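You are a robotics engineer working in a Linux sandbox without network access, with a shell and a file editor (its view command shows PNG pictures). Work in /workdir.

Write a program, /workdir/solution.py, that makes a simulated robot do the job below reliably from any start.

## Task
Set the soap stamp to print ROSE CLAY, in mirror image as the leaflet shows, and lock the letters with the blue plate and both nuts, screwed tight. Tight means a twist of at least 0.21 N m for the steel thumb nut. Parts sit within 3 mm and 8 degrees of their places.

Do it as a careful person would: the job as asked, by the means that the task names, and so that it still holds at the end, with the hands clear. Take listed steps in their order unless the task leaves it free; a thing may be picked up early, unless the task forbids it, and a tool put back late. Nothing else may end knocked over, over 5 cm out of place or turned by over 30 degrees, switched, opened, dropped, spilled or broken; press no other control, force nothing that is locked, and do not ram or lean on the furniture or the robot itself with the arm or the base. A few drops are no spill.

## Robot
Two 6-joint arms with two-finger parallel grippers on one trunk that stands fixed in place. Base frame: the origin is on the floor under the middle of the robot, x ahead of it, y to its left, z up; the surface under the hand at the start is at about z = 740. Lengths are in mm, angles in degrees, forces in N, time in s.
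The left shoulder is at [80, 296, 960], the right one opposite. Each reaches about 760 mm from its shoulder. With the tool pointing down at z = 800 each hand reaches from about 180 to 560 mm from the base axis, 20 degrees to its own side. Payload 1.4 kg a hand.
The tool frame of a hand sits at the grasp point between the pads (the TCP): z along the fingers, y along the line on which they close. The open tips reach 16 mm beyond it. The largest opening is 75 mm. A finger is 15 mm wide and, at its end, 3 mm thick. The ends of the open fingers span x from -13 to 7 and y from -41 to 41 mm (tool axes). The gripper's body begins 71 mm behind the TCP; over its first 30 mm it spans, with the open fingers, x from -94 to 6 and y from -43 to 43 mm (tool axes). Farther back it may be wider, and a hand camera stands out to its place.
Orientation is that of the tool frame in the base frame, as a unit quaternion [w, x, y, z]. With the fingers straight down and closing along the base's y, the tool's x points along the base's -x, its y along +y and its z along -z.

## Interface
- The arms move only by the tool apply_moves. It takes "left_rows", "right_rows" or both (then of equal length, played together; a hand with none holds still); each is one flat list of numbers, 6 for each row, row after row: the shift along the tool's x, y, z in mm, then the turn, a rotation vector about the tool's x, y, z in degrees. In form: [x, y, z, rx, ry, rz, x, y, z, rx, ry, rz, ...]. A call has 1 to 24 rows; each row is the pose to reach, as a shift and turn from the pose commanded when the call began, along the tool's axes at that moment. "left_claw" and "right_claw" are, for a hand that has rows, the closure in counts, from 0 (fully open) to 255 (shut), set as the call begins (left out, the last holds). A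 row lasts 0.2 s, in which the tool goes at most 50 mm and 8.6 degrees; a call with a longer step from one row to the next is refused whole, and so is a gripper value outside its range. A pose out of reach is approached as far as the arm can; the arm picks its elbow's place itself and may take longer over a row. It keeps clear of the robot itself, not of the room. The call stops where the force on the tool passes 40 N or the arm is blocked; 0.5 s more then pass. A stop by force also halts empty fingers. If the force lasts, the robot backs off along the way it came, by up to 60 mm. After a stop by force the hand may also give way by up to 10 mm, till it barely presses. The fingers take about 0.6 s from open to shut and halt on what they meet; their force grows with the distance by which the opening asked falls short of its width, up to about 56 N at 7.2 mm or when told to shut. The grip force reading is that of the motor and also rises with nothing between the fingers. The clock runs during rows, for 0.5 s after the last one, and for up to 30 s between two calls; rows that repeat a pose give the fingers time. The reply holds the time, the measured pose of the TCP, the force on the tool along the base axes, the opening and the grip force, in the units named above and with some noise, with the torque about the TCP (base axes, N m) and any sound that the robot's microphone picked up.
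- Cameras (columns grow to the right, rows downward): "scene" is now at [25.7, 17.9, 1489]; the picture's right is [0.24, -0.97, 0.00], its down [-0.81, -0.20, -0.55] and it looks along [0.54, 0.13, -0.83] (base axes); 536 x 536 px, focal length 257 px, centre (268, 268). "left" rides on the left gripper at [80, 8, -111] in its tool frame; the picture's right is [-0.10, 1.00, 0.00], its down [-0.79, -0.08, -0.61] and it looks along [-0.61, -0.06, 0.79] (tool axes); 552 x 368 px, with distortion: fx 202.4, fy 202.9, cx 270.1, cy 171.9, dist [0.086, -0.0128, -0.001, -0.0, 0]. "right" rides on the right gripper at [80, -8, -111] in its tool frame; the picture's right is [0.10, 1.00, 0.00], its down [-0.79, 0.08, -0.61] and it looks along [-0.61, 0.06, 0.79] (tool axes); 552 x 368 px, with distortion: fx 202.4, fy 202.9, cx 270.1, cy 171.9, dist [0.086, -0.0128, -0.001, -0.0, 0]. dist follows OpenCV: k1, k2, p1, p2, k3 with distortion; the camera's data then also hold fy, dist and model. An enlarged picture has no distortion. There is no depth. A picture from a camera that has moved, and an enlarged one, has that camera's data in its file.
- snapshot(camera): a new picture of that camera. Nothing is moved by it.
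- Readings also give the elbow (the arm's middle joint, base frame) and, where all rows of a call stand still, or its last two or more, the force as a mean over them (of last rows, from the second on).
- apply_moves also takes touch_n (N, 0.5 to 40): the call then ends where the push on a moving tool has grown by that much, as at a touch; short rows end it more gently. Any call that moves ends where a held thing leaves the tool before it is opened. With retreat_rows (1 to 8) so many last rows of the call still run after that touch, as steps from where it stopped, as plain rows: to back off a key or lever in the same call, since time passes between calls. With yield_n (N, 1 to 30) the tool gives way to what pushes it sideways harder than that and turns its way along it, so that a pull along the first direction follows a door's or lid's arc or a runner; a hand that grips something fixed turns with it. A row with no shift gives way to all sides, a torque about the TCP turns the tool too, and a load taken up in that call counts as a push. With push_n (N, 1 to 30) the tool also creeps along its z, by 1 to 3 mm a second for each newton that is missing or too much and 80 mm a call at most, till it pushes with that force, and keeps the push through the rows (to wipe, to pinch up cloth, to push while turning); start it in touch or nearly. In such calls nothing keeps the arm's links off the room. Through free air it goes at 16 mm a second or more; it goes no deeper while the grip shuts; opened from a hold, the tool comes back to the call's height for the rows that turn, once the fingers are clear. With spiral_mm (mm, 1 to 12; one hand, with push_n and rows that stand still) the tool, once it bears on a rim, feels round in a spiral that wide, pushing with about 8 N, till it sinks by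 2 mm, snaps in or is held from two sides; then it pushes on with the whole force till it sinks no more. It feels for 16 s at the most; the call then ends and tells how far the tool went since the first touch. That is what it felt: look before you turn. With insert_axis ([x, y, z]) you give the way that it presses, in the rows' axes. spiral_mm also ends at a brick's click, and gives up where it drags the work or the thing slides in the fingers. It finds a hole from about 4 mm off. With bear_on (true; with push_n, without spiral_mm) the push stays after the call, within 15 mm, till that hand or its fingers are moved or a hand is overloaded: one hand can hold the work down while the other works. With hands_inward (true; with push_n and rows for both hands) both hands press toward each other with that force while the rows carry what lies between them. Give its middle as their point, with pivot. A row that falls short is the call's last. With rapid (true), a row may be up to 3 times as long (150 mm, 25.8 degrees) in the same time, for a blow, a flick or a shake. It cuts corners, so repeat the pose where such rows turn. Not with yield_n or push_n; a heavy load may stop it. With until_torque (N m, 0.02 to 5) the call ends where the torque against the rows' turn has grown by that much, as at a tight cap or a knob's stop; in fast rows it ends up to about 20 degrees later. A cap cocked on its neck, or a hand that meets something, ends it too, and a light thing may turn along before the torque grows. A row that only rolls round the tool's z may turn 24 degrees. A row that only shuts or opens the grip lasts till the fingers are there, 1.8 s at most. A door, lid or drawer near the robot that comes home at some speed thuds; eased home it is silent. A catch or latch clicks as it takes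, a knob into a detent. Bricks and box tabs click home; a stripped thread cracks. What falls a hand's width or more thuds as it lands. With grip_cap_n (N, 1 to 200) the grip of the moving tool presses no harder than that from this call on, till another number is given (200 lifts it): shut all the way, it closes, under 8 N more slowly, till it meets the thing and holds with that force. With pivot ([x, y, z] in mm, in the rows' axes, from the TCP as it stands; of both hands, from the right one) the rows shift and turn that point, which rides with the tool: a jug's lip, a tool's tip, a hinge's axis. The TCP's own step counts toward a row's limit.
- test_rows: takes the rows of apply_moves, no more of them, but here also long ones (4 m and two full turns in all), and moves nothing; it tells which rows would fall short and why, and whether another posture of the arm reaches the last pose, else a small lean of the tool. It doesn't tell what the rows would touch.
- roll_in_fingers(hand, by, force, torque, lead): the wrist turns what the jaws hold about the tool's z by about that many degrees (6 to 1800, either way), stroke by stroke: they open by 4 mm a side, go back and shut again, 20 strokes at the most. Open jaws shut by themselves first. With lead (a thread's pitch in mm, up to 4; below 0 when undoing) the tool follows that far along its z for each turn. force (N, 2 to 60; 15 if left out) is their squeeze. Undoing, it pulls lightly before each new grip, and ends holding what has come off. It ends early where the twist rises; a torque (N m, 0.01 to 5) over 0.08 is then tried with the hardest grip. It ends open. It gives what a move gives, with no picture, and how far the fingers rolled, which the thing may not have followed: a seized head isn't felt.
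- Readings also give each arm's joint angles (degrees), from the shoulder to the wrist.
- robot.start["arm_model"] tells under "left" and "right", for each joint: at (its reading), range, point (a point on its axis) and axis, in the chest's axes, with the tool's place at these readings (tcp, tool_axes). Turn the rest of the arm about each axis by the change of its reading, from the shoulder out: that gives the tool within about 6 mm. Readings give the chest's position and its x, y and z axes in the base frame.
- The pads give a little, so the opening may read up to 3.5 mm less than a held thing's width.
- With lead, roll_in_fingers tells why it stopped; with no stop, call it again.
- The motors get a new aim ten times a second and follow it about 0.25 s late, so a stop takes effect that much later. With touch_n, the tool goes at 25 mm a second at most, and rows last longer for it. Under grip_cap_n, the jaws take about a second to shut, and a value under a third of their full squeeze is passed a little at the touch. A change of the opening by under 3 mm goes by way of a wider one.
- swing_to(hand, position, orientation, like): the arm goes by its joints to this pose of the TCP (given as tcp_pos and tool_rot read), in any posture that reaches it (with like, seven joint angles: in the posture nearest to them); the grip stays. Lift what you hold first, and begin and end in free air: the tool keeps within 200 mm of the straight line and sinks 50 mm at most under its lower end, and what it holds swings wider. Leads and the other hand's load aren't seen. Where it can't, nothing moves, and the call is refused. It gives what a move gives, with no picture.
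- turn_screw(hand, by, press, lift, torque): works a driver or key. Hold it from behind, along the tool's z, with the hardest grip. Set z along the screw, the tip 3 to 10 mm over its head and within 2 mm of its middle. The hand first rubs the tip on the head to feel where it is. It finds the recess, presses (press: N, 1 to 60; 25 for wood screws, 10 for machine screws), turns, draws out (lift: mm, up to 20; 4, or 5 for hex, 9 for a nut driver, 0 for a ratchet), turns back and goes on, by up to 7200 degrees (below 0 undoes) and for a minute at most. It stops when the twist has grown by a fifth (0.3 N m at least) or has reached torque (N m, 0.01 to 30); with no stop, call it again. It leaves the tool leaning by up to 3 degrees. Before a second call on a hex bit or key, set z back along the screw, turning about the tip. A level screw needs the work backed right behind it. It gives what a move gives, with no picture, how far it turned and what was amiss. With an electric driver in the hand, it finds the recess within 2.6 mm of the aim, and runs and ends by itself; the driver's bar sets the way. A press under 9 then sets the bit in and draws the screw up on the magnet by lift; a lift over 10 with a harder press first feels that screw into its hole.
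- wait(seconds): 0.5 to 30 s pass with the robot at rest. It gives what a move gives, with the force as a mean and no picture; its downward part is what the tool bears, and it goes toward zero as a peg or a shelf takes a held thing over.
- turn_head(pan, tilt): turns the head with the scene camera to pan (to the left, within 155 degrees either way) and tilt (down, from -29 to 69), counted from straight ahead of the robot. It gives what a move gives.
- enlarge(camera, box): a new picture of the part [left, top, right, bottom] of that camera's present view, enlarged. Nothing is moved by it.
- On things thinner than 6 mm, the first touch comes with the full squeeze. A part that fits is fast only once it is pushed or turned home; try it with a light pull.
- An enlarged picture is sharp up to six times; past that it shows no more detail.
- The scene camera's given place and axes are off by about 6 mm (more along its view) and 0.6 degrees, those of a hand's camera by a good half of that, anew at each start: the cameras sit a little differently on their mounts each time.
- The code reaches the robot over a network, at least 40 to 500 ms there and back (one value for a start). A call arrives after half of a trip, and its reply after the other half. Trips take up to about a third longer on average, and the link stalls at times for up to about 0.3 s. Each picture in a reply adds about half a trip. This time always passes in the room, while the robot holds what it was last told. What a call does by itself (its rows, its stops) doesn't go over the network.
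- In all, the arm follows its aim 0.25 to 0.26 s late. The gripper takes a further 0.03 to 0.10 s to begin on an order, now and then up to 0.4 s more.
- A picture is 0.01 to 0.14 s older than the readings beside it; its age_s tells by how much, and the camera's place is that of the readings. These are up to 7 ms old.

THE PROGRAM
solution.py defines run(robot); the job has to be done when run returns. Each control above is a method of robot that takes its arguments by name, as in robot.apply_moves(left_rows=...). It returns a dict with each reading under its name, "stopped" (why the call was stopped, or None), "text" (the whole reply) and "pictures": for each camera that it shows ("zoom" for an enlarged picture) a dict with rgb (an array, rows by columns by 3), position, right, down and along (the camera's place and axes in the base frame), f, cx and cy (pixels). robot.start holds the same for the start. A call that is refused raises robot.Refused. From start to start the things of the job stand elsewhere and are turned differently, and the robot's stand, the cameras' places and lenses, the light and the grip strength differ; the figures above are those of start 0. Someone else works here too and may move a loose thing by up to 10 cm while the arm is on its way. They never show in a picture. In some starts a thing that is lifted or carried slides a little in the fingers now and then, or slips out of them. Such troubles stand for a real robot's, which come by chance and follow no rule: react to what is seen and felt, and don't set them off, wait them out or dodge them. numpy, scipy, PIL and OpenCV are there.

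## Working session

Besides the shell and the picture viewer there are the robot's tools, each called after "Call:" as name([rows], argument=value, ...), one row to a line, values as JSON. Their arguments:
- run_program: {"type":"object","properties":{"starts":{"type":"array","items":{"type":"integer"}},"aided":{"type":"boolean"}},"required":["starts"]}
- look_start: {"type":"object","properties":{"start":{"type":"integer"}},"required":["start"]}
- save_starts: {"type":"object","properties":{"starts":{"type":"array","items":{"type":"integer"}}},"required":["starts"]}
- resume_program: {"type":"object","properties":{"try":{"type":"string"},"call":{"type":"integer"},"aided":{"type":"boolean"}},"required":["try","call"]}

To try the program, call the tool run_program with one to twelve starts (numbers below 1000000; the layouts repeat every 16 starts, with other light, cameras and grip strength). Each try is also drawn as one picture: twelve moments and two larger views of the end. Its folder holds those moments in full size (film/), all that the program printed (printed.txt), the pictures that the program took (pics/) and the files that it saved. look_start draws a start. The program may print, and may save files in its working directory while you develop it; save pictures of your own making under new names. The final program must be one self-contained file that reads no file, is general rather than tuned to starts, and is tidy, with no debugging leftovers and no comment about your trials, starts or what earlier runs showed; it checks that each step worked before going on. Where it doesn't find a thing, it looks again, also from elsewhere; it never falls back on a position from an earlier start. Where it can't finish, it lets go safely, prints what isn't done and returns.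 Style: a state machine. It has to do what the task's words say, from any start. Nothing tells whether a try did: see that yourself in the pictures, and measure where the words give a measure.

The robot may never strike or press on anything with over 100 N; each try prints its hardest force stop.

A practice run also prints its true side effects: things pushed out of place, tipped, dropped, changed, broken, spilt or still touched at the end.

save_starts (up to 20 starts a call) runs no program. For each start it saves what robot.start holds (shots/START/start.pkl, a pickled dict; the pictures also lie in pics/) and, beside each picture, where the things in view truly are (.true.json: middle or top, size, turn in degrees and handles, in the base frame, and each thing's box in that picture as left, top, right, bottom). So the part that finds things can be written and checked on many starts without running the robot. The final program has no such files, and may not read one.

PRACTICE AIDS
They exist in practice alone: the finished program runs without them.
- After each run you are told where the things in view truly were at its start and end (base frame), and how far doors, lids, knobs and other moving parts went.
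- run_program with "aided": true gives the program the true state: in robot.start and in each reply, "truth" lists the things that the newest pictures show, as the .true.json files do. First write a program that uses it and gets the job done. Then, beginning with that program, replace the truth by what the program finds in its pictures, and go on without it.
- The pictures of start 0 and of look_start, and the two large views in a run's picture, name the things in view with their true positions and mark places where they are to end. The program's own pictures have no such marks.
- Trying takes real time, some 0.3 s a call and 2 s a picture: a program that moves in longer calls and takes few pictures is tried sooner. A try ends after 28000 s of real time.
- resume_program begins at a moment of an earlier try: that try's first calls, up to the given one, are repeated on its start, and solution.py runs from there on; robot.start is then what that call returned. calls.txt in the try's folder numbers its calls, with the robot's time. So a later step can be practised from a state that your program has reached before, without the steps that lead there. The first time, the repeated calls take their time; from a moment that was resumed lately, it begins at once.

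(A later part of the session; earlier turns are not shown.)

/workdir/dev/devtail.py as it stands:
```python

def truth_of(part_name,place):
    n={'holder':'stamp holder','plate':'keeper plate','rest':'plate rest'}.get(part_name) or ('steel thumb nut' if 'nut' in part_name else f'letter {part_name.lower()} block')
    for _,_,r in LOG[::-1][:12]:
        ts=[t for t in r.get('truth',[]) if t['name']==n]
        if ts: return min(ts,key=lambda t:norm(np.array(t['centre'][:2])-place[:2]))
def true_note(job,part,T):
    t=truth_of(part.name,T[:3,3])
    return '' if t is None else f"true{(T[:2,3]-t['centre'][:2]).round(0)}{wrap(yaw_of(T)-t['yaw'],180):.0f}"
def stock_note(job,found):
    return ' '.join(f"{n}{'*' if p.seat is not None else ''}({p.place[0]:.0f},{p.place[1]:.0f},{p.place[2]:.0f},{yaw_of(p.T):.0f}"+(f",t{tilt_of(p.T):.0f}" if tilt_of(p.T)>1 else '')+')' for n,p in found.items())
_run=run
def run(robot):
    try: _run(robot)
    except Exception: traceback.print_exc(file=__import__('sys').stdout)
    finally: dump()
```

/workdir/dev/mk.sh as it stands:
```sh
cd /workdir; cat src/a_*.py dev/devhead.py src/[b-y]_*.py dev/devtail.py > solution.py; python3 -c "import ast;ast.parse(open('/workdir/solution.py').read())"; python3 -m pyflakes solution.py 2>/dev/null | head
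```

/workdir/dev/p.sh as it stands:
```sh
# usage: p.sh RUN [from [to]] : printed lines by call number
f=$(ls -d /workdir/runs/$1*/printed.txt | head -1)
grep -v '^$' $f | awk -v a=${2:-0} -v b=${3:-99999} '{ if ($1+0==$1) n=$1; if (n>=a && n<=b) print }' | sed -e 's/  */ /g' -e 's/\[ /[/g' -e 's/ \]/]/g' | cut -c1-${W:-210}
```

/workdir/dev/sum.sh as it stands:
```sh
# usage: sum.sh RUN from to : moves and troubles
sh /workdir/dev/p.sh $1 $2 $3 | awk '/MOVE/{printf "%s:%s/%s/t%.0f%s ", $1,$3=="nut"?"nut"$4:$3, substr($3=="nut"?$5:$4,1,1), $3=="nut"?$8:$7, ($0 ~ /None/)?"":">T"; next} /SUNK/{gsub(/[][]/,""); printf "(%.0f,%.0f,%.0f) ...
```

Call:
run_program(starts=[108,109,110,111,112,113,114,115,116,117,118,119])

```text
start 108: the program ran to its end; ended at 692 s after 349 calls; force stops 0; side effects: none; picture: runs/035_start108/film.png
truly, at the start (base frame, mm): stamp holder middle [519.0, 52.0, 759.0], turned 80.0 degrees; letter r block middle [394.0, 76.0, 755.0], turned -117.0 degrees; letter o block middle [678.0, -18.0, 755.0], turned 57.0 degrees; letter s block middle [510.0, -201.0, 755.0], turned 171.0 degrees; letter e block middle [626.0, 95.0, 755.0], turned 109.0 degrees; letter c block middle [525.0, 190.0, 755.0], turned -75.0 degrees; letter l block middle [689.0, 54.0, 755.0], turned -106.0 degrees; letter a block middle [458.0, -169.0, 755.0], turned -18.0 degrees; letter y block middle [379.0, -85.0, 755.0], turned 65.0 degrees; keeper plate middle [584.0, -177.0, 759.0], turned -80.0 degrees; steel thumb nut middle [444.0, -333.0, 749.0], turned -178.0 degrees; steel thumb nut middle [461.0, -113.0, 749.0], turned -172.0 degrees; letter k block middle [468.0, 245.0, 755.0], turned -90.0 degrees; letter t block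 middle [598.0, 245.0, 755.0], turned -90.0 degrees
truly, at the end (base frame, mm): stamp holder middle [374.0, 54.0, 759.0], turned 18.0 degrees; letter r block middle [396.0, 79.0, 766.0], turned 18.0 degrees; letter o block middle [378.0, 73.0, 766.0], turned 18.0 degrees; letter s block middle [360.0, 67.0, 766.0], turned -162.0 degrees; letter e block middle [342.0, 61.0, 766.0], turned 18.0 degrees; letter c block middle [406.0, 47.0, 766.0], turned 18.0 degrees; letter l block middle [388.0, 41.0, 766.0], turned 18.0 degrees; letter a block middle [370.0, 35.0, 766.0], turned 18.0 degrees; letter y block middle [352.0, 29.0, 766.0], turned 18.0 degrees; keeper plate middle [373.0, 53.0, 766.0], turned -162.0 degrees; steel thumb nut middle [305.0, 32.0, 778.0], turned -50.0 degrees; steel thumb nut middle [442.0, 76.0, 778.0], turned -43.0 degrees; letter k block middle [468.0, 245.0, 755.0], turned -90.0 degrees

start 109: the program ran to its end; ended at 821 s after 405 calls; force stops 0; side effects: none; picture: runs/035_start109/film.png
truly, at the start (base frame, mm): stamp holder middle [322.0, -101.0, 759.0], turned 172.0 degrees; letter r block middle [445.0, 101.0, 755.0], turned 21.0 degrees; letter o block middle [645.0, 74.0, 755.0], turned 29.0 degrees; letter s block middle [467.0, 64.0, 755.0], turned 108.0 degrees; letter e block middle [606.0, 276.0, 755.0], turned 150.0 degrees; letter c block middle [492.0, 118.0, 755.0], turned -103.0 degrees; letter l block middle [537.0, 247.0, 755.0], turned 65.0 degrees; letter a block middle [562.0, 377.0, 755.0], turned -145.0 degrees; letter y block middle [711.0, 352.0, 755.0], turned 60.0 degrees; keeper plate middle [573.0, 10.0, 759.0], turned -82.0 degrees; steel thumb nut middle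 [416.0, 45.0, 749.0], turned -140.0 degrees; steel thumb nut middle [467.0, 209.0, 749.0], turned 11.0 degrees; letter k block middle [468.0, 345.0, 755.0], turned -90.0 degrees; plate rest middle [573.0, 10.0, 748.0], turned -82.0 degrees; letter t block middle [598.0, 345.0, 755.0], turned -90.0 degrees
truly, at the end (base frame, mm): stamp holder middle [322.0, -100.0, 759.0], turned 171.0 degrees; letter r block middle [292.0, -113.0, 766.0], turned 171.0 degrees; letter o block middle [310.0, -116.0, 766.0], turned -9.0 degrees; letter s block middle [329.0, -118.0, 766.0], turned 171.0 degrees; letter e block middle [348.0, -121.0, 766.0], turned 171.0 degrees; letter c block middle [297.0, -79.0, 766.0], turned 171.0 degrees; letter l block middle [315.0, -82.0, 766.0], turned 171.0 degrees; letter a block middle [334.0, -85.0, 766.0], turned 171.0 degrees; letter y block middle [353.0, -88.0, 766.0], turned 171.0 degrees; keeper plate middle [323.0, -100.0, 766.0], turned 171.0 degrees; steel thumb nut middle [393.0, -111.0, 778.0], turned -35.0 degrees; steel thumb nut middle [251.0, -89.0, 778.0], turned -57.0 degrees; letter k block middle [468.0, 345.0, 755.0], turned -90.0 degrees; letter t block middle [598.0, 345.0, 755.0], turned -90.0 degrees
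pick: stopped in row 3 (left hand): the arm was blocked; the commanded pose is now the measured one
survey: stopped in row 15 (left hand): the arm was blocked; the commanded pose is now the measured one
pick: the hand does not get down to plate

start 110: the program ran to its end; ended at 801 s after 349 calls; force stops 0; side effects: none; picture: runs/035_start110/film.png
truly, at the start (base frame, mm): stamp holder middle [457.0, 39.0, 759.0], turned 90.0 degrees; letter r block middle [531.0, 167.0, 755.0], turned 85.0 degrees; letter o block middle [623.0, 47.0, 755.0], turned 53.0 degrees; letter s block middle [590.0, -48.0, 755.0], turned -179.0 degrees; letter e block middle [648.0, 96.0, 755.0], turned 51.0 degrees; letter c block middle [674.0, 37.0, 755.0], turned 6.0 degrees; letter l block middle [491.0, 201.0, 755.0], turned -83.0 degrees; letter a block middle [430.0, 249.0, 755.0], turned -151.0 degrees; letter y block middle [356.0, 100.0, 755.0], turned 52.0 degrees; keeper plate middle [545.0, -194.0, 759.0], turned -65.0 degrees; steel thumb nut middle [644.0, -123.0, 749.0], turned -15.0 degrees; steel thumb nut middle [362.0, -223.0, 749.0], turned 131.0 degrees; letter k block middle [468.0, 295.0, 755.0], turned -90.0 degrees; letter t block middle [598.0, 295.0, 755.0], turned -90.0 degrees; plate rest middle [545.0, -194.0, 748.0], turned -65.0 degrees
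truly, at the end (base frame, mm): stamp holder middle [406.0, 43.0, 759.0], turned 57.0 degrees; letter r block middle [407.0, 76.0, 766.0], turned 57.0 degrees; letter o block middle [397.0, 60.0, 766.0], turned -123.0 degrees; letter s block middle [386.0, 44.0, 766.0], turned -123.0 degrees; letter e block middle [376.0, 28.0, 766.0], turned 57.0 degrees; letter c block middle [436.0, 57.0, 766.0], turned 57.0 degrees; letter l block middle [425.0, 41.0, 766.0], turned 57.0 degrees; letter a block middle [415.0, 26.0, 766.0], turned 57.0 degrees; letter y block middle [404.0, 10.0, 766.0], turned 57.0 degrees; keeper plate middle [406.0, 42.0, 766.0], turned 57.0 degrees; steel thumb nut middle [445.0, 103.0, 778.0], turned -87.0 degrees; steel thumb nut middle [366.0, -18.0, 778.0], turned -112.0 degrees; letter k block middle [468.0, 295.0, 755.0], turned -90.0 degrees; letter t block middle [598.0, 295.0, 755.0], turned -90.0 degrees

start 111: the program ran to its end; ended at 716 s after 370 calls; force stops 0; side effects: none; picture: runs/035_start111/film.png
truly, at the start (base frame, mm): stamp holder middle [544.0, 126.0, 759.0], turned -137.0 degrees; letter r block middle [678.0, 206.0, 755.0], turned -44.0 degrees; letter o block middle [577.0, 254.0, 755.0], turned 29.0 degrees; letter s block middle [692.0, 115.0, 755.0], turned -27.0 degrees; letter e block middle [425.0, 371.0, 755.0], turned 116.0 degrees; letter c block middle [701.0, 469.0, 755.0], turned -67.0 degrees; letter l block middle [444.0, 316.0, 755.0], turned -84.0 degrees; letter a block middle [423.0, 205.0, 755.0], turned -117.0 degrees; letter y block middle [404.0, 471.0, 755.0], turned 80.0 degrees; keeper plate middle [598.0, -98.0, 759.0], turned -110.0 degrees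; steel thumb nut middle [340.0, -43.0, 749.0], turned 87.0 degrees; steel thumb nut middle [400.0, 24.0, 749.0], turned 157.0 degrees; letter k block middle [468.0, 395.0, 755.0], turned -90.0 degrees; letter t block middle [598.0, 395.0, 755.0], turned -90.0 degrees; plate rest middle [598.0, -98.0, 748.0], turned -110.0 degrees
truly, at the end (base frame, mm): stamp holder middle [442.0, 147.0, 759.0], turned -176.0 degrees; letter r block middle [415.0, 129.0, 766.0], turned -176.0 degrees; letter o block middle [434.0, 130.0, 766.0], turned 4.0 degrees; letter s block middle [453.0, 131.0, 766.0], turned 4.0 degrees; letter e block middle [472.0, 133.0, 766.0], turned -176.0 degrees; letter c block middle [413.0, 163.0, 766.0], turned -176.0 degrees; letter l block middle [432.0, 164.0, 766.0], turned -176.0 degrees; letter a block middle [451.0, 165.0, 766.0], turned -176.0 degrees; letter y block middle [470.0, 167.0, 766.0], turned -176.0 degrees; keeper plate middle [443.0, 148.0, 766.0], turned 4.0 degrees; steel thumb nut middle [514.0, 152.0, 778.0], turned 143.0 degrees; steel thumb nut middle [371.0, 142.0, 778.0], turned -152.0 degrees; letter k block middle [468.0, 395.0, 755.0], turned -90.0 degrees; letter t block middle [598.0, 395.0, 755.0], turned -90.0 degrees
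pick: the jaws have missed nut 2

start 112: the program ran to its end; ended at 876 s after 398 calls; force stops 0; side effects: none; picture: runs/035_start112/film.png
truly, at the start (base frame, mm): stamp holder middle [565.0, 152.0, 759.0], turned 90.0 degrees; letter r block middle [550.0, 373.0, 755.0], turned -109.0 degrees; letter o block middle [680.0, 208.0, 755.0], turned 131.0 degrees; letter s block middle [631.0, 174.0, 755.0], turned 50.0 degrees; letter e block middle [510.0, 340.0, 755.0], turned -8.0 degrees; letter c block middle [556.0, 308.0, 755.0], turned 47.0 degrees; letter l block middle [383.0, 390.0, 755.0], turned -76.0 degrees; letter a block middle [409.0, 178.0, 755.0], turned 66.0 degrees; letter y block middle [665.0, 18.0, 755.0], turned -50.0 degrees; keeper plate middle [517.0, -99.0, 759.0], turned -124.0 degrees; steel thumb nut middle [420.0, 128.0, 749.0], turned -55.0 degrees; steel thumb nut middle [450.0, 45.0, 749.0], turned -165.0 degrees; letter k block middle [468.0, 395.0, 755.0], turned -90.0 degrees; plate rest middle [517.0, -99.0, 748.0], turned -124.0 degrees; letter t block middle [598.0, 395.0, 755.0], turned -90.0 degrees
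truly, at the end (base frame, mm): stamp holder middle [439.0, 244.0, 759.0], turned 128.0 degrees; letter r block middle [409.0, 256.0, 766.0], turned 128.0 degrees; letter o block middle [420.0, 240.0, 766.0], turned 128.0 degrees; letter s block middle [432.0, 226.0, 766.0], turned -52.0 degrees; letter e block middle [443.0, 211.0, 766.0], turned 128.0 degrees; letter c block middle [435.0, 277.0, 766.0], turned 128.0 degrees; letter l block middle [447.0, 262.0, 766.0], turned 128.0 degrees; letter a block middle [458.0, 247.0, 766.0], turned 128.0 degrees; letter y block middle [470.0, 231.0, 766.0], turned 128.0 degrees; keeper plate middle [439.0, 243.0, 766.0], turned -52.0 degrees; steel thumb nut middle [395.0, 301.0, 778.0], turned 21.0 degrees; steel thumb nut middle [483.0, 187.0, 778.0], turned -103.0 degrees; letter k block middle [468.0, 395.0, 755.0], turned -90.0 degrees; letter t block middle [598.0, 395.0, 755.0], turned -90.0 degrees
pick: stopped in row 8 (left hand): the held thing left the tool; the commanded pose is now the measured one
set_down: stopped in row 8 (left hand): the held thing left the tool; the commanded pose is now the measured one

start 113: the program ran to its end; ended at 832 s after 340 calls; force stops 0; side effects: none; picture: runs/035_start113/film.png
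truly, at the start (base frame, mm): stamp holder middle [360.0, 149.0, 759.0], turned 162.0 degrees; letter r block middle [666.0, 161.0, 755.0], turned -1.0 degrees; letter o block middle [571.0, 173.0, 755.0], turned 37.0 degrees; letter s block middle [533.0, 85.0, 755.0], turned -53.0 degrees; letter e block middle [547.0, 352.0, 755.0], turned -78.0 degrees; letter c block middle [491.0, 158.0, 755.0], turned -85.0 degrees; letter l block middle [618.0, 52.0, 755.0], turned -103.0 degrees; letter a block middle [491.0, 21.0, 755.0], turned -171.0 degrees; letter y block middle [591.0, 131.0, 755.0], turned -169.0 degrees; keeper plate middle [489.0, -146.0, 759.0], turned -113.0 degrees; steel thumb nut middle [626.0, 10.0, 749.0], turned -102.0 degrees; steel thumb nut middle [645.0, -84.0, 749.0], turned 116.0 degrees; plate rest middle [489.0, -146.0, 748.0], turned -113.0 degrees; letter k block middle [468.0, 345.0, 755.0], turned -90.0 degrees; letter t block middle [598.0, 345.0, 755.0], turned -90.0 degrees
truly, at the end (base frame, mm): stamp holder middle [360.0, 149.0, 759.0], turned 162.0 degrees; letter r block middle [328.0, 142.0, 766.0], turned 162.0 degrees; letter o block middle [346.0, 136.0, 766.0], turned -18.0 degrees; letter s block middle [364.0, 130.0, 766.0], turned -18.0 degrees; letter e block middle [382.0, 124.0, 766.0], turned 162.0 degrees; letter c block middle [338.0, 174.0, 766.0], turned 162.0 degrees; letter l block middle [356.0, 168.0, 766.0], turned 162.0 degrees; letter a block middle [374.0, 162.0, 766.0], turned 162.0 degrees; letter y block middle [392.0, 156.0, 766.0], turned 162.0 degrees; keeper plate middle [361.0, 149.0, 766.0], turned 162.0 degrees; steel thumb nut middle [429.0, 126.0, 778.0], turned -31.0 degrees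; steel thumb nut middle [292.0, 171.0, 778.0], turned 163.0 degrees; letter k block middle [468.0, 345.0, 755.0], turned -90.0 degrees; letter t block middle [598.0, 345.0, 755.0], turned -90.0 degrees

start 114: the program ran to its end; ended at 829 s after 447 calls; force stops 0; side effects: none; picture: runs/035_start114/film.png
truly, at the start (base frame, mm): stamp holder middle [526.0, 64.0, 759.0], turned -93.0 degrees; letter r block middle [500.0, -113.0, 755.0], turned -176.0 degrees; letter o block middle [610.0, 44.0, 755.0], turned -92.0 degrees; letter s block middle [426.0, -123.0, 755.0], turned 165.0 degrees; letter e block middle [437.0, -74.0, 755.0], turned 57.0 degrees; letter c block middle [508.0, 219.0, 755.0], turned 13.0 degrees; letter l block middle [407.0, 39.0, 755.0], turned 172.0 degrees; letter a block middle [559.0, 338.0, 755.0], turned 99.0 degrees; letter y block middle [727.0, 289.0, 755.0], turned -134.0 degrees; keeper plate middle [581.0, -211.0, 759.0], turned -105.0 degrees; steel thumb nut middle [621.0, -29.0, 749.0], turned -97.0 degrees; steel thumb nut middle [471.0, -316.0, 749.0], turned -90.0 degrees; letter k block middle [468.0, 295.0, 755.0], turned -90.0 degrees; plate rest middle [581.0, -211.0, 748.0], turned -105.0 degrees; letter t block middle [598.0, 295.0, 755.0], turned -90.0 degrees
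truly, at the end (base frame, mm): stamp holder middle [401.0, 144.0, 759.0], turned -50.0 degrees; letter r block middle [432.0, 133.0, 766.0], turned -50.0 degrees; letter o block middle [419.0, 148.0, 766.0], turned 130.0 degrees; letter s block middle [407.0, 162.0, 766.0], turned 130.0 degrees; letter e block middle [395.0, 177.0, 766.0], turned -50.0 degrees; letter c block middle [406.0, 111.0, 766.0], turned -50.0 degrees; letter l block middle [394.0, 126.0, 766.0], turned -50.0 degrees; letter a block middle [381.0, 140.0, 766.0], turned -50.0 degrees; letter y block middle [369.0, 155.0, 766.0], turned -50.0 degrees; keeper plate middle [400.0, 144.0, 766.0], turned -50.0 degrees; steel thumb nut middle [447.0, 89.0, 778.0], turned -71.0 degrees; steel thumb nut middle [354.0, 199.0, 778.0], turned -36.0 degrees; letter k block middle [468.0, 295.0, 755.0], turned -90.0 degrees; letter t block middle [598.0, 295.0, 755.0], turned -90.0 degrees
press_plate: the plate does not lie flat on the holder

start 115: the program ran to its end; ended at 716 s after 366 calls; force stops 0; side effects: none; picture: runs/035_start115/film.png
truly, at the start (base frame, mm): stamp holder middle [543.0, 150.0, 759.0], turned -90.0 degrees; letter r block middle [466.0, 125.0, 755.0], turned -125.0 degrees; letter o block middle [615.0, 119.0, 755.0], turned -65.0 degrees; letter s block middle [423.0, 96.0, 755.0], turned -116.0 degrees; letter e block middle [657.0, 14.0, 755.0], turned -168.0 degrees; letter c block middle [633.0, 245.0, 755.0], turned 59.0 degrees; letter l block middle [399.0, 254.0, 755.0], turned -115.0 degrees; letter a block middle [476.0, 304.0, 755.0], turned 122.0 degrees; letter y block middle [539.0, 25.0, 755.0], turned 170.0 degrees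; keeper plate middle [459.0, -72.0, 759.0], turned -82.0 degrees; steel thumb nut middle [418.0, 177.0, 749.0], turned -19.0 degrees; steel thumb nut middle [686.0, 109.0, 749.0], turned 127.0 degrees; letter k block middle [468.0, 395.0, 755.0], turned -90.0 degrees; plate rest middle [459.0, -72.0, 748.0], turned -82.0 degrees
truly, at the end (base frame, mm): stamp holder middle [501.0, 259.0, 759.0], turned -74.0 degrees; letter r block middle [525.0, 236.0, 766.0], turned -74.0 degrees; letter o block middle [520.0, 255.0, 766.0], turned -74.0 degrees; letter s block middle [515.0, 273.0, 766.0], turned 106.0 degrees; letter e block middle [509.0, 291.0, 766.0], turned -74.0 degrees; letter c block middle [492.0, 227.0, 766.0], turned -74.0 degrees; letter l block middle [487.0, 245.0, 766.0], turned -74.0 degrees; letter a block middle [482.0, 264.0, 766.0], turned -74.0 degrees; letter y block middle [477.0, 282.0, 766.0], turned -74.0 degrees; keeper plate middle [500.0, 260.0, 766.0], turned -74.0 degrees; steel thumb nut middle [520.0, 190.0, 778.0], turned 44.0 degrees; steel thumb nut middle [482.0, 329.0, 778.0], turned -151.0 degrees; letter k block middle [468.0, 395.0, 755.0], turned -90.0 degrees; letter t block middle [598.0, 395.0, 755.0], turned -90.0 degrees
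press_plate: the plate does not lie flat on the holder

start 116: the program ran to its end; ended at 849 s after 428 calls; force stops 0; side effects: none; picture: runs/035_start116/film.png
truly, at the start (base frame, mm): stamp holder middle [609.0, 49.0, 759.0], turned 173.0 degrees; letter r block middle [348.0, 293.0, 755.0], turned 11.0 degrees; letter o block middle [386.0, 223.0, 755.0], turned 2.0 degrees; letter s block middle [608.0, 126.0, 755.0], turned -8.0 degrees; letter e block middle [522.0, 458.0, 755.0], turned -36.0 degrees; letter c block middle [518.0, 376.0, 755.0], turned -13.0 degrees; letter l block middle [548.0, 147.0, 755.0], turned -33.0 degrees; letter a block middle [480.0, 109.0, 755.0], turned -168.0 degrees; letter y block middle [588.0, -72.0, 755.0], turned -170.0 degrees; keeper plate middle [488.0, -161.0, 759.0], turned -119.0 degrees; steel thumb nut middle [468.0, 17.0, 749.0], turned -13.0 degrees; steel thumb nut middle [444.0, 168.0, 749.0], turned 138.0 degrees; plate rest middle [488.0, -161.0, 748.0], turned -119.0 degrees; letter k block middle [468.0, 345.0, 755.0], turned -90.0 degrees; letter t block middle [598.0, 345.0, 755.0], turned -90.0 degrees
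truly, at the end (base frame, mm): stamp holder middle [391.0, 94.0, 759.0], turned 167.0 degrees; letter r block middle [360.0, 84.0, 766.0], turned 167.0 degrees; letter o block middle [378.0, 80.0, 766.0], turned -13.0 degrees; letter s block middle [397.0, 75.0, 766.0], turned -13.0 degrees; letter e block middle [415.0, 71.0, 766.0], turned 167.0 degrees; letter c block middle [367.0, 117.0, 766.0], turned 167.0 degrees; letter l block middle [386.0, 113.0, 766.0], turned 167.0 degrees; letter a block middle [405.0, 109.0, 766.0], turned 167.0 degrees; letter y block middle [423.0, 104.0, 766.0], turned 167.0 degrees; keeper plate middle [392.0, 94.0, 766.0], turned 167.0 degrees; steel thumb nut middle [462.0, 78.0, 778.0], turned 35.0 degrees; steel thumb nut middle [321.0, 110.0, 778.0], turned 177.0 degrees; letter k block middle [468.0, 345.0, 755.0], turned -90.0 degrees; letter t block middle [598.0, 345.0, 755.0], turned -90.0 degrees; plate rest middle [488.0, -161.0, 748.0], turned -119.0 degrees
pick: nut 2 is not where it was

start 117: the program ran to its end; ended at 653 s after 330 calls; force stops 0; side effects: none; picture: runs/035_start117/film.png
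truly, at the start (base frame, mm): stamp holder middle [423.0, -98.0, 759.0], turned -18.0 degrees; letter r block middle [449.0, 106.0, 755.0], turned -7.0 degrees; letter o block middle [642.0, 429.0, 755.0], turned 156.0 degrees; letter s block middle [537.0, 115.0, 755.0], turned 79.0 degrees; letter e block middle [628.0, 199.0, 755.0], turned 27.0 degrees; letter c block middle [568.0, 256.0, 755.0], turned -11.0 degrees; letter l block middle [615.0, 268.0, 755.0], turned 166.0 degrees; letter a block middle [522.0, 315.0, 755.0], turned -159.0 degrees; letter y block middle [502.0, 73.0, 755.0], turned -161.0 degrees; keeper plate middle [624.0, -56.0, 759.0], turned -105.0 degrees; steel thumb nut middle [522.0, 174.0, 749.0], turned -115.0 degrees; steel thumb nut middle [380.0, -203.0, 749.0], turned 149.0 degrees; letter k block middle [468.0, 345.0, 755.0], turned -90.0 degrees; plate rest middle [624.0, -56.0, 748.0], turned -105.0 degrees; letter t block middle [598.0, 345.0, 755.0], turned -90.0 degrees
truly, at the end (base frame, mm): stamp holder middle [422.0, -98.0, 759.0], turned -18.0 degrees; letter r block middle [455.0, -90.0, 766.0], turned -18.0 degrees; letter o block middle [436.0, -84.0, 766.0], turned 162.0 degrees; letter s block middle [419.0, -79.0, 766.0], turned 162.0 degrees; letter e block middle [400.0, -73.0, 766.0], turned -17.0 degrees; letter c block middle [444.0, -123.0, 766.0], turned -18.0 degrees; letter l block middle [426.0, -117.0, 766.0], turned -18.0 degrees; letter a block middle [408.0, -111.0, 766.0], turned -18.0 degrees; letter y block middle [390.0, -105.0, 766.0], turned -18.0 degrees; keeper plate middle [421.0, -98.0, 766.0], turned 162.0 degrees; steel thumb nut middle [491.0, -120.0, 778.0], turned 166.0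 degrees; steel thumb nut middle [354.0, -76.0, 778.0], turned -97.0 degrees; letter k block middle [468.0, 345.0, 755.0], turned -90.0 degrees; letter t block middle [598.0, 345.0, 755.0], turned -90.0 degrees

start 118: the program ran to its end; ended at 827 s after 454 calls; force stops 2, the hardest at 40 N; side effects: none; picture: runs/035_start118/film.png
truly, at the start (base frame, mm): stamp holder middle [533.0, 189.0, 759.0], turned -11.0 degrees; letter r block middle [391.0, 192.0, 755.0], turned 89.0 degrees; letter o block middle [572.0, 310.0, 755.0], turned -31.0 degrees; letter s block middle [650.0, -152.0, 755.0], turned 83.0 degrees; letter e block middle [383.0, 294.0, 755.0], turned -24.0 degrees; letter c block middle [305.0, 174.0, 755.0], turned -34.0 degrees; letter l block middle [328.0, 36.0, 755.0], turned 116.0 degrees; letter a block middle [618.0, 427.0, 755.0], turned 11.0 degrees; letter y block middle [405.0, -9.0, 755.0], turned -105.0 degrees; keeper plate middle [561.0, -52.0, 759.0], turned -101.0 degrees; steel thumb nut middle [470.0, 61.0, 749.0], turned -101.0 degrees; steel thumb nut middle [354.0, -54.0, 749.0], turned 87.0 degrees; letter k block middle [468.0, 345.0, 755.0], turned -90.0 degrees; plate rest middle [561.0, -52.0, 748.0], turned -101.0 degrees; letter t block middle [598.0, 345.0, 755.0], turned -90.0 degrees
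truly, at the end (base frame, mm): stamp holder middle [465.0, 203.0, 759.0], turned -12.0 degrees; letter r block middle [496.0, 213.0, 766.0], turned -12.0 degrees; letter o block middle [477.0, 217.0, 766.0], turned -12.0 degrees; letter s block middle [459.0, 221.0, 766.0], turned -12.0 degrees; letter e block middle [440.0, 225.0, 766.0], turned -12.0 degrees; letter c block middle [489.0, 180.0, 766.0], turned -12.0 degrees; letter l block middle [470.0, 184.0, 766.0], turned -12.0 degrees; letter a block middle [452.0, 188.0, 766.0], turned -12.0 degrees; letter y block middle [433.0, 192.0, 766.0], turned -12.0 degrees; keeper plate middle [464.0, 202.0, 766.0], turned -12.0 degrees; steel thumb nut middle [535.0, 188.0, 778.0], turned -40.0 degrees; steel thumb nut middle [394.0, 217.0, 778.0], turned 147.0 degrees; letter k block middle [468.0, 345.0, 755.0], turned -90.0 degrees; letter t block middle [598.0, 345.0, 755.0], turned -90.0 degrees
pick: the jaws have missed A
recover: stopped in row 2 (left hand): the held thing left the tool; the commanded pose is now the measured one
set_down: stopped in row 6 (right hand): the force on the tool passed its limit at 40 N (the readings are from after the stop); the commanded pose is now the measured one
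set_down: stopped in row 6 (right hand): the force on the tool passed its limit at 40 N (the readings are from after the stop); the commanded pose is now the measured one
pick: plate is not where it was
pick: the hand does not get down to plate

start 119: the program ran to its end; ended at 718 s after 315 calls; force stops 0; side effects: none; picture: runs/035_start119/film.png
truly, at the start (base frame, mm): stamp holder middle [289.0, 150.0, 759.0], turned 88.0 degrees; letter r block middle [628.0, 168.0, 755.0], turned -140.0 degrees; letter o block middle [380.0, -25.0, 755.0], turned 119.0 degrees; letter s block middle [648.0, -16.0, 755.0], turned -3.0 degrees; letter e block middle [491.0, 10.0, 755.0], turned 107.0 degrees; letter c block middle [545.0, 438.0, 755.0], turned -2.0 degrees; letter l block middle [561.0, -31.0, 755.0], turned -136.0 degrees; letter a block middle [435.0, 203.0, 755.0], turned 149.0 degrees; letter y block middle [578.0, 32.0, 755.0], turned -9.0 degrees; keeper plate middle [481.0, -127.0, 759.0], turned -72.0 degrees; steel thumb nut middle [481.0, 180.0, 749.0], turned -28.0 degrees; steel thumb nut middle [538.0, 142.0, 749.0], turned 102.0 degrees; plate rest middle [481.0, -127.0, 748.0], turned -72.0 degrees; letter k block middle [468.0, 345.0, 755.0], turned -90.0 degrees
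truly, at the end (base frame, mm): stamp holder middle [289.0, 150.0, 759.0], turned 88.0 degrees; letter r block middle [273.0, 179.0, 766.0], turned 88.0 degrees; letter o block middle [272.0, 160.0, 766.0], turned 88.0 degrees; letter s block middle [271.0, 141.0, 766.0], turned -92.0 degrees; letter e block middle [271.0, 122.0, 766.0], turned 88.0 degrees; letter c block middle [306.0, 178.0, 766.0], turned 88.0 degrees; letter l block middle [306.0, 159.0, 766.0], turned 88.0 degrees; letter a block middle [305.0, 140.0, 766.0], turned 88.0 degrees; letter y block middle [305.0, 121.0, 766.0], turned 88.0 degrees; keeper plate middle [289.0, 149.0, 766.0], turned -92.0 degrees; steel thumb nut middle [287.0, 78.0, 778.0], turned 3.0 degrees; steel thumb nut middle [291.0, 222.0, 778.0], turned 156.0 degrees; letter k block middle [468.0, 345.0, 755.0], turned -90.0 degrees; letter t block middle [598.0, 345.0, 755.0], turned -90.0 degrees
```

```bash
cd /workdir; cp solution.py /tmp/final_035.py; cp -r src /tmp/src_035; ls runs/035_start109; ls runs/035_start109/pics | head -5; grep -n -i "block\|force on" runs/035_start109/calls.txt runs/035_start118/calls.txt | cut -c1-250 | head; sed -n 20,23p runs/035_start109/calls.txt | cut -c1-300
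```

```text
calls.txt
film
film.png
pics
printed.txt
solution.py
000_left.json
000_left.png
000_right.json
000_right.png
000_scene.json
20 16.0 s enlarge
21 23.6 s apply_moves
22 23.9 s enlarge
23 26.0 s wait
```

View /workdir/runs/035_start109/film.png

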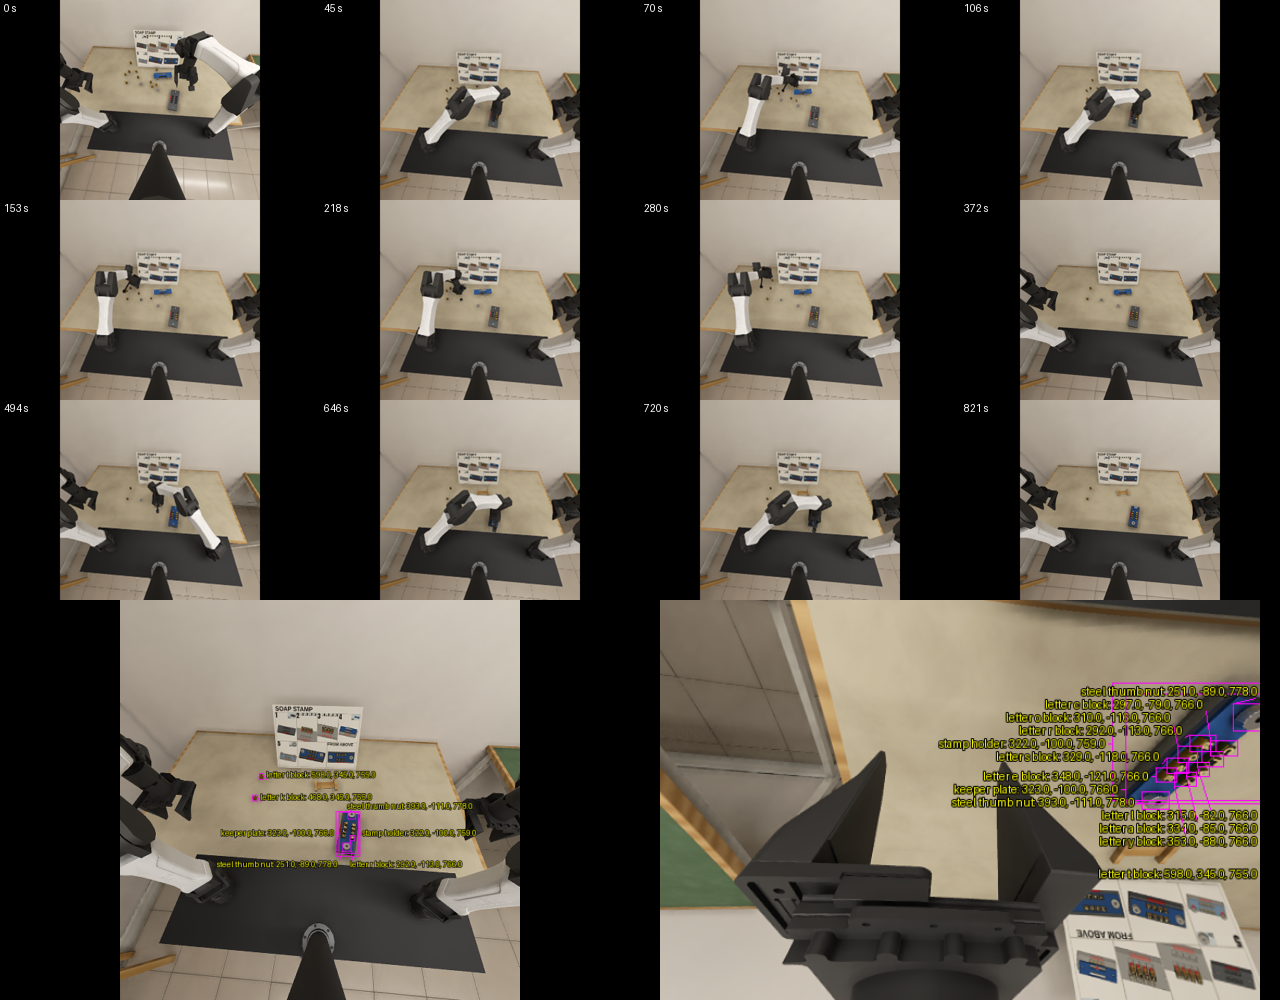

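```bash
cd /workdir && sh dev/mk.sh
```

```text
(no output)
```

Call:
run_program(starts=[109,118,114,115], aided=true)

```text
start 109: the program ran to its end; ended at 834 s after 409 calls; force stops 0; side effects: none; picture: runs/036_start109/film.png
truly, at the start (base frame, mm): stamp holder middle [322.0, -101.0, 759.0], turned 172.0 degrees; letter r block middle [445.0, 101.0, 755.0], turned 21.0 degrees; letter o block middle [645.0, 74.0, 755.0], turned 29.0 degrees; letter s block middle [467.0, 64.0, 755.0], turned 108.0 degrees; letter e block middle [606.0, 276.0, 755.0], turned 150.0 degrees; letter c block middle [492.0, 118.0, 755.0], turned -103.0 degrees; letter l block middle [537.0, 247.0, 755.0], turned 65.0 degrees; letter a block middle [562.0, 377.0, 755.0], turned -145.0 degrees; letter y block middle [711.0, 352.0, 755.0], turned 60.0 degrees; keeper plate middle [573.0, 10.0, 759.0], turned -82.0 degrees; steel thumb nut middle [416.0, 45.0, 749.0], turned -140.0 degrees; steel thumb nut middle [467.0, 209.0, 749.0], turned 11.0 degrees; letter k block middle [468.0, 345.0, 755.0], turned -90.0 degrees; plate rest middle [573.0, 10.0, 748.0], turned -82.0 degrees; letter t block middle [598.0, 345.0, 755.0], turned -90.0 degrees
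truly, at the end (base frame, mm): stamp holder middle [322.0, -100.0, 759.0], turned 171.0 degrees; letter r block middle [291.0, -112.0, 766.0], turned 170.0 degrees; letter o block middle [310.0, -116.0, 766.0], turned -9.0 degrees; letter s block middle [328.0, -119.0, 766.0], turned 170.0 degrees; letter e block middle [347.0, -122.0, 766.0], turned 170.0 degrees; letter c block middle [296.0, -79.0, 766.0], turned 171.0 degrees; letter l block middle [315.0, -82.0, 766.0], turned 170.0 degrees; letter a block middle [334.0, -85.0, 766.0], turned 170.0 degrees; letter y block middle [353.0, -88.0, 766.0], turned 170.0 degrees; keeper plate middle [323.0, -100.0, 766.0], turned 170.0 degrees; steel thumb nut middle [251.0, -88.0, 778.0], turned 149.0 degrees; steel thumb nut middle [393.0, -112.0, 778.0], turned 76.0 degrees; letter k block middle [468.0, 345.0, 755.0], turned -90.0 degrees; letter t block middle [598.0, 345.0, 755.0], turned -90.0 degrees

start 118: the program ran to its end; ended at 744 s after 386 calls; force stops 0; side effects: none; picture: runs/036_start118/film.png
truly, at the start (base frame, mm): stamp holder middle [533.0, 189.0, 759.0], turned -11.0 degrees; letter r block middle [391.0, 192.0, 755.0], turned 89.0 degrees; letter o block middle [572.0, 310.0, 755.0], turned -31.0 degrees; letter s block middle [650.0, -152.0, 755.0], turned 83.0 degrees; letter e block middle [383.0, 294.0, 755.0], turned -24.0 degrees; letter c block middle [305.0, 174.0, 755.0], turned -34.0 degrees; letter l block middle [328.0, 36.0, 755.0], turned 116.0 degrees; letter a block middle [618.0, 427.0, 755.0], turned 11.0 degrees; letter y block middle [405.0, -9.0, 755.0], turned -105.0 degrees; keeper plate middle [561.0, -52.0, 759.0], turned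 -101.0 degrees; steel thumb nut middle [470.0, 61.0, 749.0], turned -101.0 degrees; steel thumb nut middle [354.0, -54.0, 749.0], turned 87.0 degrees; letter k block middle [468.0, 345.0, 755.0], turned -90.0 degrees; plate rest middle [561.0, -52.0, 748.0], turned -101.0 degrees; letter t block middle [598.0, 345.0, 755.0], turned -90.0 degrees
truly, at the end (base frame, mm): stamp holder middle [462.0, 204.0, 759.0], turned -12.0 degrees; letter r block middle [493.0, 215.0, 766.0], turned -11.0 degrees; letter o block middle [474.0, 219.0, 766.0], turned -11.0 degrees; letter s block middle [456.0, 223.0, 766.0], turned -11.0 degrees; letter e block middle [437.0, 227.0, 766.0], turned -11.0 degrees; letter c block middle [487.0, 182.0, 766.0], turned -11.0 degrees; letter l block middle [468.0, 186.0, 766.0], turned -11.0 degrees; letter a block middle [449.0, 190.0, 766.0], turned -11.0 degrees; letter y block middle [431.0, 193.0, 766.0], turned -12.0 degrees; keeper plate middle [461.0, 204.0, 766.0], turned 169.0 degrees; steel thumb nut middle [532.0, 190.0, 778.0], turned -39.0 degrees; steel thumb nut middle [391.0, 219.0, 778.0], turned 138.0 degrees; letter k block middle [468.0, 345.0, 755.0], turned -90.0 degrees; letter t block middle [598.0, 345.0, 755.0], turned -90.0 degrees

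start 114: the program ran to its end; ended at 859 s after 459 calls; force stops 0; side effects: none; picture: runs/036_start114/film.png
truly, at the start (base frame, mm): stamp holder middle [526.0, 64.0, 759.0], turned -93.0 degrees; letter r block middle [500.0, -113.0, 755.0], turned -176.0 degrees; letter o block middle [610.0, 44.0, 755.0], turned -92.0 degrees; letter s block middle [426.0, -123.0, 755.0], turned 165.0 degrees; letter e block middle [437.0, -74.0, 755.0], turned 57.0 degrees; letter c block middle [508.0, 219.0, 755.0], turned 13.0 degrees; letter l block middle [407.0, 39.0, 755.0], turned 172.0 degrees; letter a block middle [559.0, 338.0, 755.0], turned 99.0 degrees; letter y block middle [727.0, 289.0, 755.0], turned -134.0 degrees; keeper plate middle [581.0, -211.0, 759.0], turned -105.0 degrees; steel thumb nut middle [621.0, -29.0, 749.0], turned -97.0 degrees; steel thumb nut middle [471.0, -316.0, 749.0], turned -90.0 degrees; letter k block middle [468.0, 295.0, 755.0], turned -90.0 degrees; plate rest middle [581.0, -211.0, 748.0], turned -105.0 degrees; letter t block middle [598.0, 295.0, 755.0], turned -90.0 degrees
truly, at the end (base frame, mm): stamp holder middle [427.0, 119.0, 759.0], turned -50.0 degrees; letter r block middle [458.0, 108.0, 766.0], turned -49.0 degrees; letter o block middle [445.0, 123.0, 766.0], turned 130.0 degrees; letter s block middle [433.0, 137.0, 766.0], turned 130.0 degrees; letter e block middle [421.0, 152.0, 766.0], turned -49.0 degrees; letter c block middle [432.0, 86.0, 766.0], turned -50.0 degrees; letter l block middle [420.0, 101.0, 766.0], turned -50.0 degrees; letter a block middle [408.0, 115.0, 766.0], turned -50.0 degrees; letter y block middle [395.0, 130.0, 766.0], turned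 -50.0 degrees; keeper plate middle [426.0, 119.0, 766.0], turned -50.0 degrees; steel thumb nut middle [473.0, 64.0, 778.0], turned -75.0 degrees; steel thumb nut middle [380.0, 174.0, 778.0], turned -36.0 degrees; letter k block middle [468.0, 295.0, 755.0], turned -90.0 degrees; letter t block middle [598.0, 295.0, 755.0], turned -90.0 degrees

start 115: the program ran to its end; ended at 745 s after 387 calls; force stops 0; side effects: none; picture: runs/036_start115/film.png
truly, at the start (base frame, mm): stamp holder middle [543.0, 150.0, 759.0], turned -90.0 degrees; letter r block middle [466.0, 125.0, 755.0], turned -125.0 degrees; letter o block middle [615.0, 119.0, 755.0], turned -65.0 degrees; letter s block middle [423.0, 96.0, 755.0], turned -116.0 degrees; letter e block middle [657.0, 14.0, 755.0], turned -168.0 degrees; letter c block middle [633.0, 245.0, 755.0], turned 59.0 degrees; letter l block middle [399.0, 254.0, 755.0], turned -115.0 degrees; letter a block middle [476.0, 304.0, 755.0], turned 122.0 degrees; letter y block middle [539.0, 25.0, 755.0], turned 170.0 degrees; keeper plate middle [459.0, -72.0, 759.0], turned -82.0 degrees; steel thumb nut middle [418.0, 177.0, 749.0], turned -19.0 degrees; steel thumb nut middle [686.0, 109.0, 749.0], turned 127.0 degrees; letter k block middle [468.0, 395.0, 755.0], turned -90.0 degrees; plate rest middle [459.0, -72.0, 748.0], turned -82.0 degrees
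truly, at the end (base frame, mm): stamp holder middle [501.0, 262.0, 759.0], turned -74.0 degrees; letter r block middle [525.0, 239.0, 766.0], turned -74.0 degrees; letter o block middle [520.0, 257.0, 766.0], turned -74.0 degrees; letter s block middle [515.0, 276.0, 766.0], turned 106.0 degrees; letter e block middle [510.0, 294.0, 766.0], turned -74.0 degrees; letter c block middle [493.0, 230.0, 766.0], turned -74.0 degrees; letter l block middle [487.0, 248.0, 766.0], turned -74.0 degrees; letter a block middle [482.0, 266.0, 766.0], turned -74.0 degrees; letter y block middle [477.0, 284.0, 766.0], turned -74.0 degrees; keeper plate middle [500.0, 262.0, 766.0], turned -74.0 degrees; steel thumb nut middle [521.0, 193.0, 778.0], turned 46.0 degrees; steel thumb nut middle [481.0, 331.0, 778.0], turned -150.0 degrees; letter k block middle [468.0, 395.0, 755.0], turned -90.0 degrees; letter t block middle [598.0, 395.0, 755.0], turned -90.0 degrees
```

```bash
cd /workdir; for s in 109 118 114 115; do echo "== $s"; sh dev/sum.sh 036_start$s; done 2>&1 | cut -c1-2200; grep -h "plate height" runs/036*/printed.txt | awk '{printf "%s:%s ",$1,$4}'
```

```text
== 109
2:Sv 20:R/l/t10 (-1,-2,-0) 42:O/l/t56>T 46:O/l/t56>T 60:O/l/t20 (1,2,0) 74:S/l/t20 (0,-1,-0) 87:E/l/t30 91:E/l/t30 (-1,-1,-0) 107:C/l/t10 (-1,-0,-1) 121:L/l/t10 (0,-0,-1) 138:A/l/t20 (-1,-0,-1) 154:Y/l/t56>T 160:Y/l/t56>T [!! pick: stopped in row 7 (left hand): the arm was blocked; the commanded pose] 165:Sv [!! survey: stopped in row 15 (left hand): the arm was blocked; the commanded p] 168:Sv 179:Y/l/t56>T 185:Y/l/t56>T 198:Y/l/t20 (-1,-1,-1) 212:Sv 223:plate/l/t48>T 239:plate/r/t0 (-1,-0,-1) 267:nut1/l/t0 272:nut1/l/t0>T 279:nut1/r/t10 (-2,3,6) 297:TIGHTEN 329:nut2/l/t0 (-1,-0,9) 344:TIGHTEN 395:TIGHTEN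 
== 118
2:Sv 20:R/l/t20>T 35:DRAG 43:Sv 54:DRAG 62:Sv 73:R/l/t20 (-2,1,1) 86:O/l/t20 (2,-1,-0) 99:S/r/t40>T 115:S/l/t20 (-2,-0,-0) 133:E/l/t20 (-2,1,0) 146:C/l/t20 (-1,1,0) 160:L/l/t20>T 171:L/l/t20 (-2,0,-0) 184:A/l/t30 (-2,-1,-1) 198:Y/l/t20 (-1,-0,-2) 211:Sv 222:plate/r/t30>T 235:plate/l/t0 (-2,-0,-1) [!! press_plate: the plate does not lie flat on the holder] 274:Sv 285:nut1/l/t10 (-2,0,5) 301:TIGHTEN 331:nut2/l/t10 (-1,0,5) 348:TIGHTEN 377:TIGHTEN 
== 114
2:Sv 20:DRAG 22:DRAG 33:Sv 44:DRAG 52:Sv 63:R/r/t20>T 80:R/l/t20 (-0,0,1) 94:O/l/t40>T 109:O/l/t20 (0,-0,-2) 122:S/l/t30 (2,-1,-1) 137:E/l/t20>T 149:E/l/t20 (-2,1,-0) 162:C/l/t20 (1,1,-2) 177:L/r/t20>T 190:L/l/t20 (-1,1,-0) 205:A/l/t20 (2,1,-2) 220:Y/l/t56>T 234:Y/l/t20 (-1,-0,-2) 248:Sv 259:plate/r/t30>T 272:plate/l/t0 (-1,0,-1) [!! press_plate: the plate does not lie flat on the holder] 311:Sv 322:nut1/r/t10>T 333:nut1/l/t10 (0,-0,5) 350:TIGHTEN 382:nut2/r/t40>T 397:nut2/l/t10 (0,-0,6) 414:TIGHTEN 447:TIGHTEN 
== 115
2:Sv 20:A/l/t20>T 36:DRAG 47:Sv 58:R/l/t10 (1,-1,-2) 72:O/l/t30 (1,-0,-0) 87:S/l/t20 (1,0,-3) 102:E/r/t56>T 118:E/l/t20 (-0,-0,-0) 132:C/l/t30 (-1,-0,0) 147:L/l/t20 (-1,-0,-0) 162:A/l/t20 (-1,-0,-2) 175:Y/l/t20 (-2,-0,-2) 190:Sv 201:plate/l/t20 [!! pick: the hand does not get down to plate] 210:Sv 221:plate/l/t20 (1,1,1) [!! press_plate: the plate does not lie flat on the holder] 260:Sv 271:nut1/l/t10 (-0,-2,5) 288:TIGHTEN 320:nut2/l/t48>T 332:nut2/l/t10 (1,-2,5) 347:TIGHTEN 378:TIGHTEN 
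267:-0.0 294:3.5 302:3.47 310:3.23 243:2.96 251:2.96 259:3.01 257:2.14 265:1.98 273:1.79 
```

```bash
cd /workdir; ls; wc -l src/*.py; diff -r src /tmp/src_035 && echo same; ls runs | tail -20
```

```text
dev
pics
runs
shots
solution.py
src
start0
    81 src/a_geom.py
   241 src/b_vision.py
   155 src/c_parts.py
   321 src/d_arm.py
   182 src/e_find.py
   459 src/f_plan.py
   138 src/g_stock.py
   583 src/h_job.py
  2160 total
same
032_start74
032_start75
033_start66
034_start52
035_start108
035_start109
035_start110
035_start111
035_start112
035_start113
035_start114
035_start115
035_start116
035_start117
035_start118
035_start119
036_start109
036_start114
036_start115
036_start118
```

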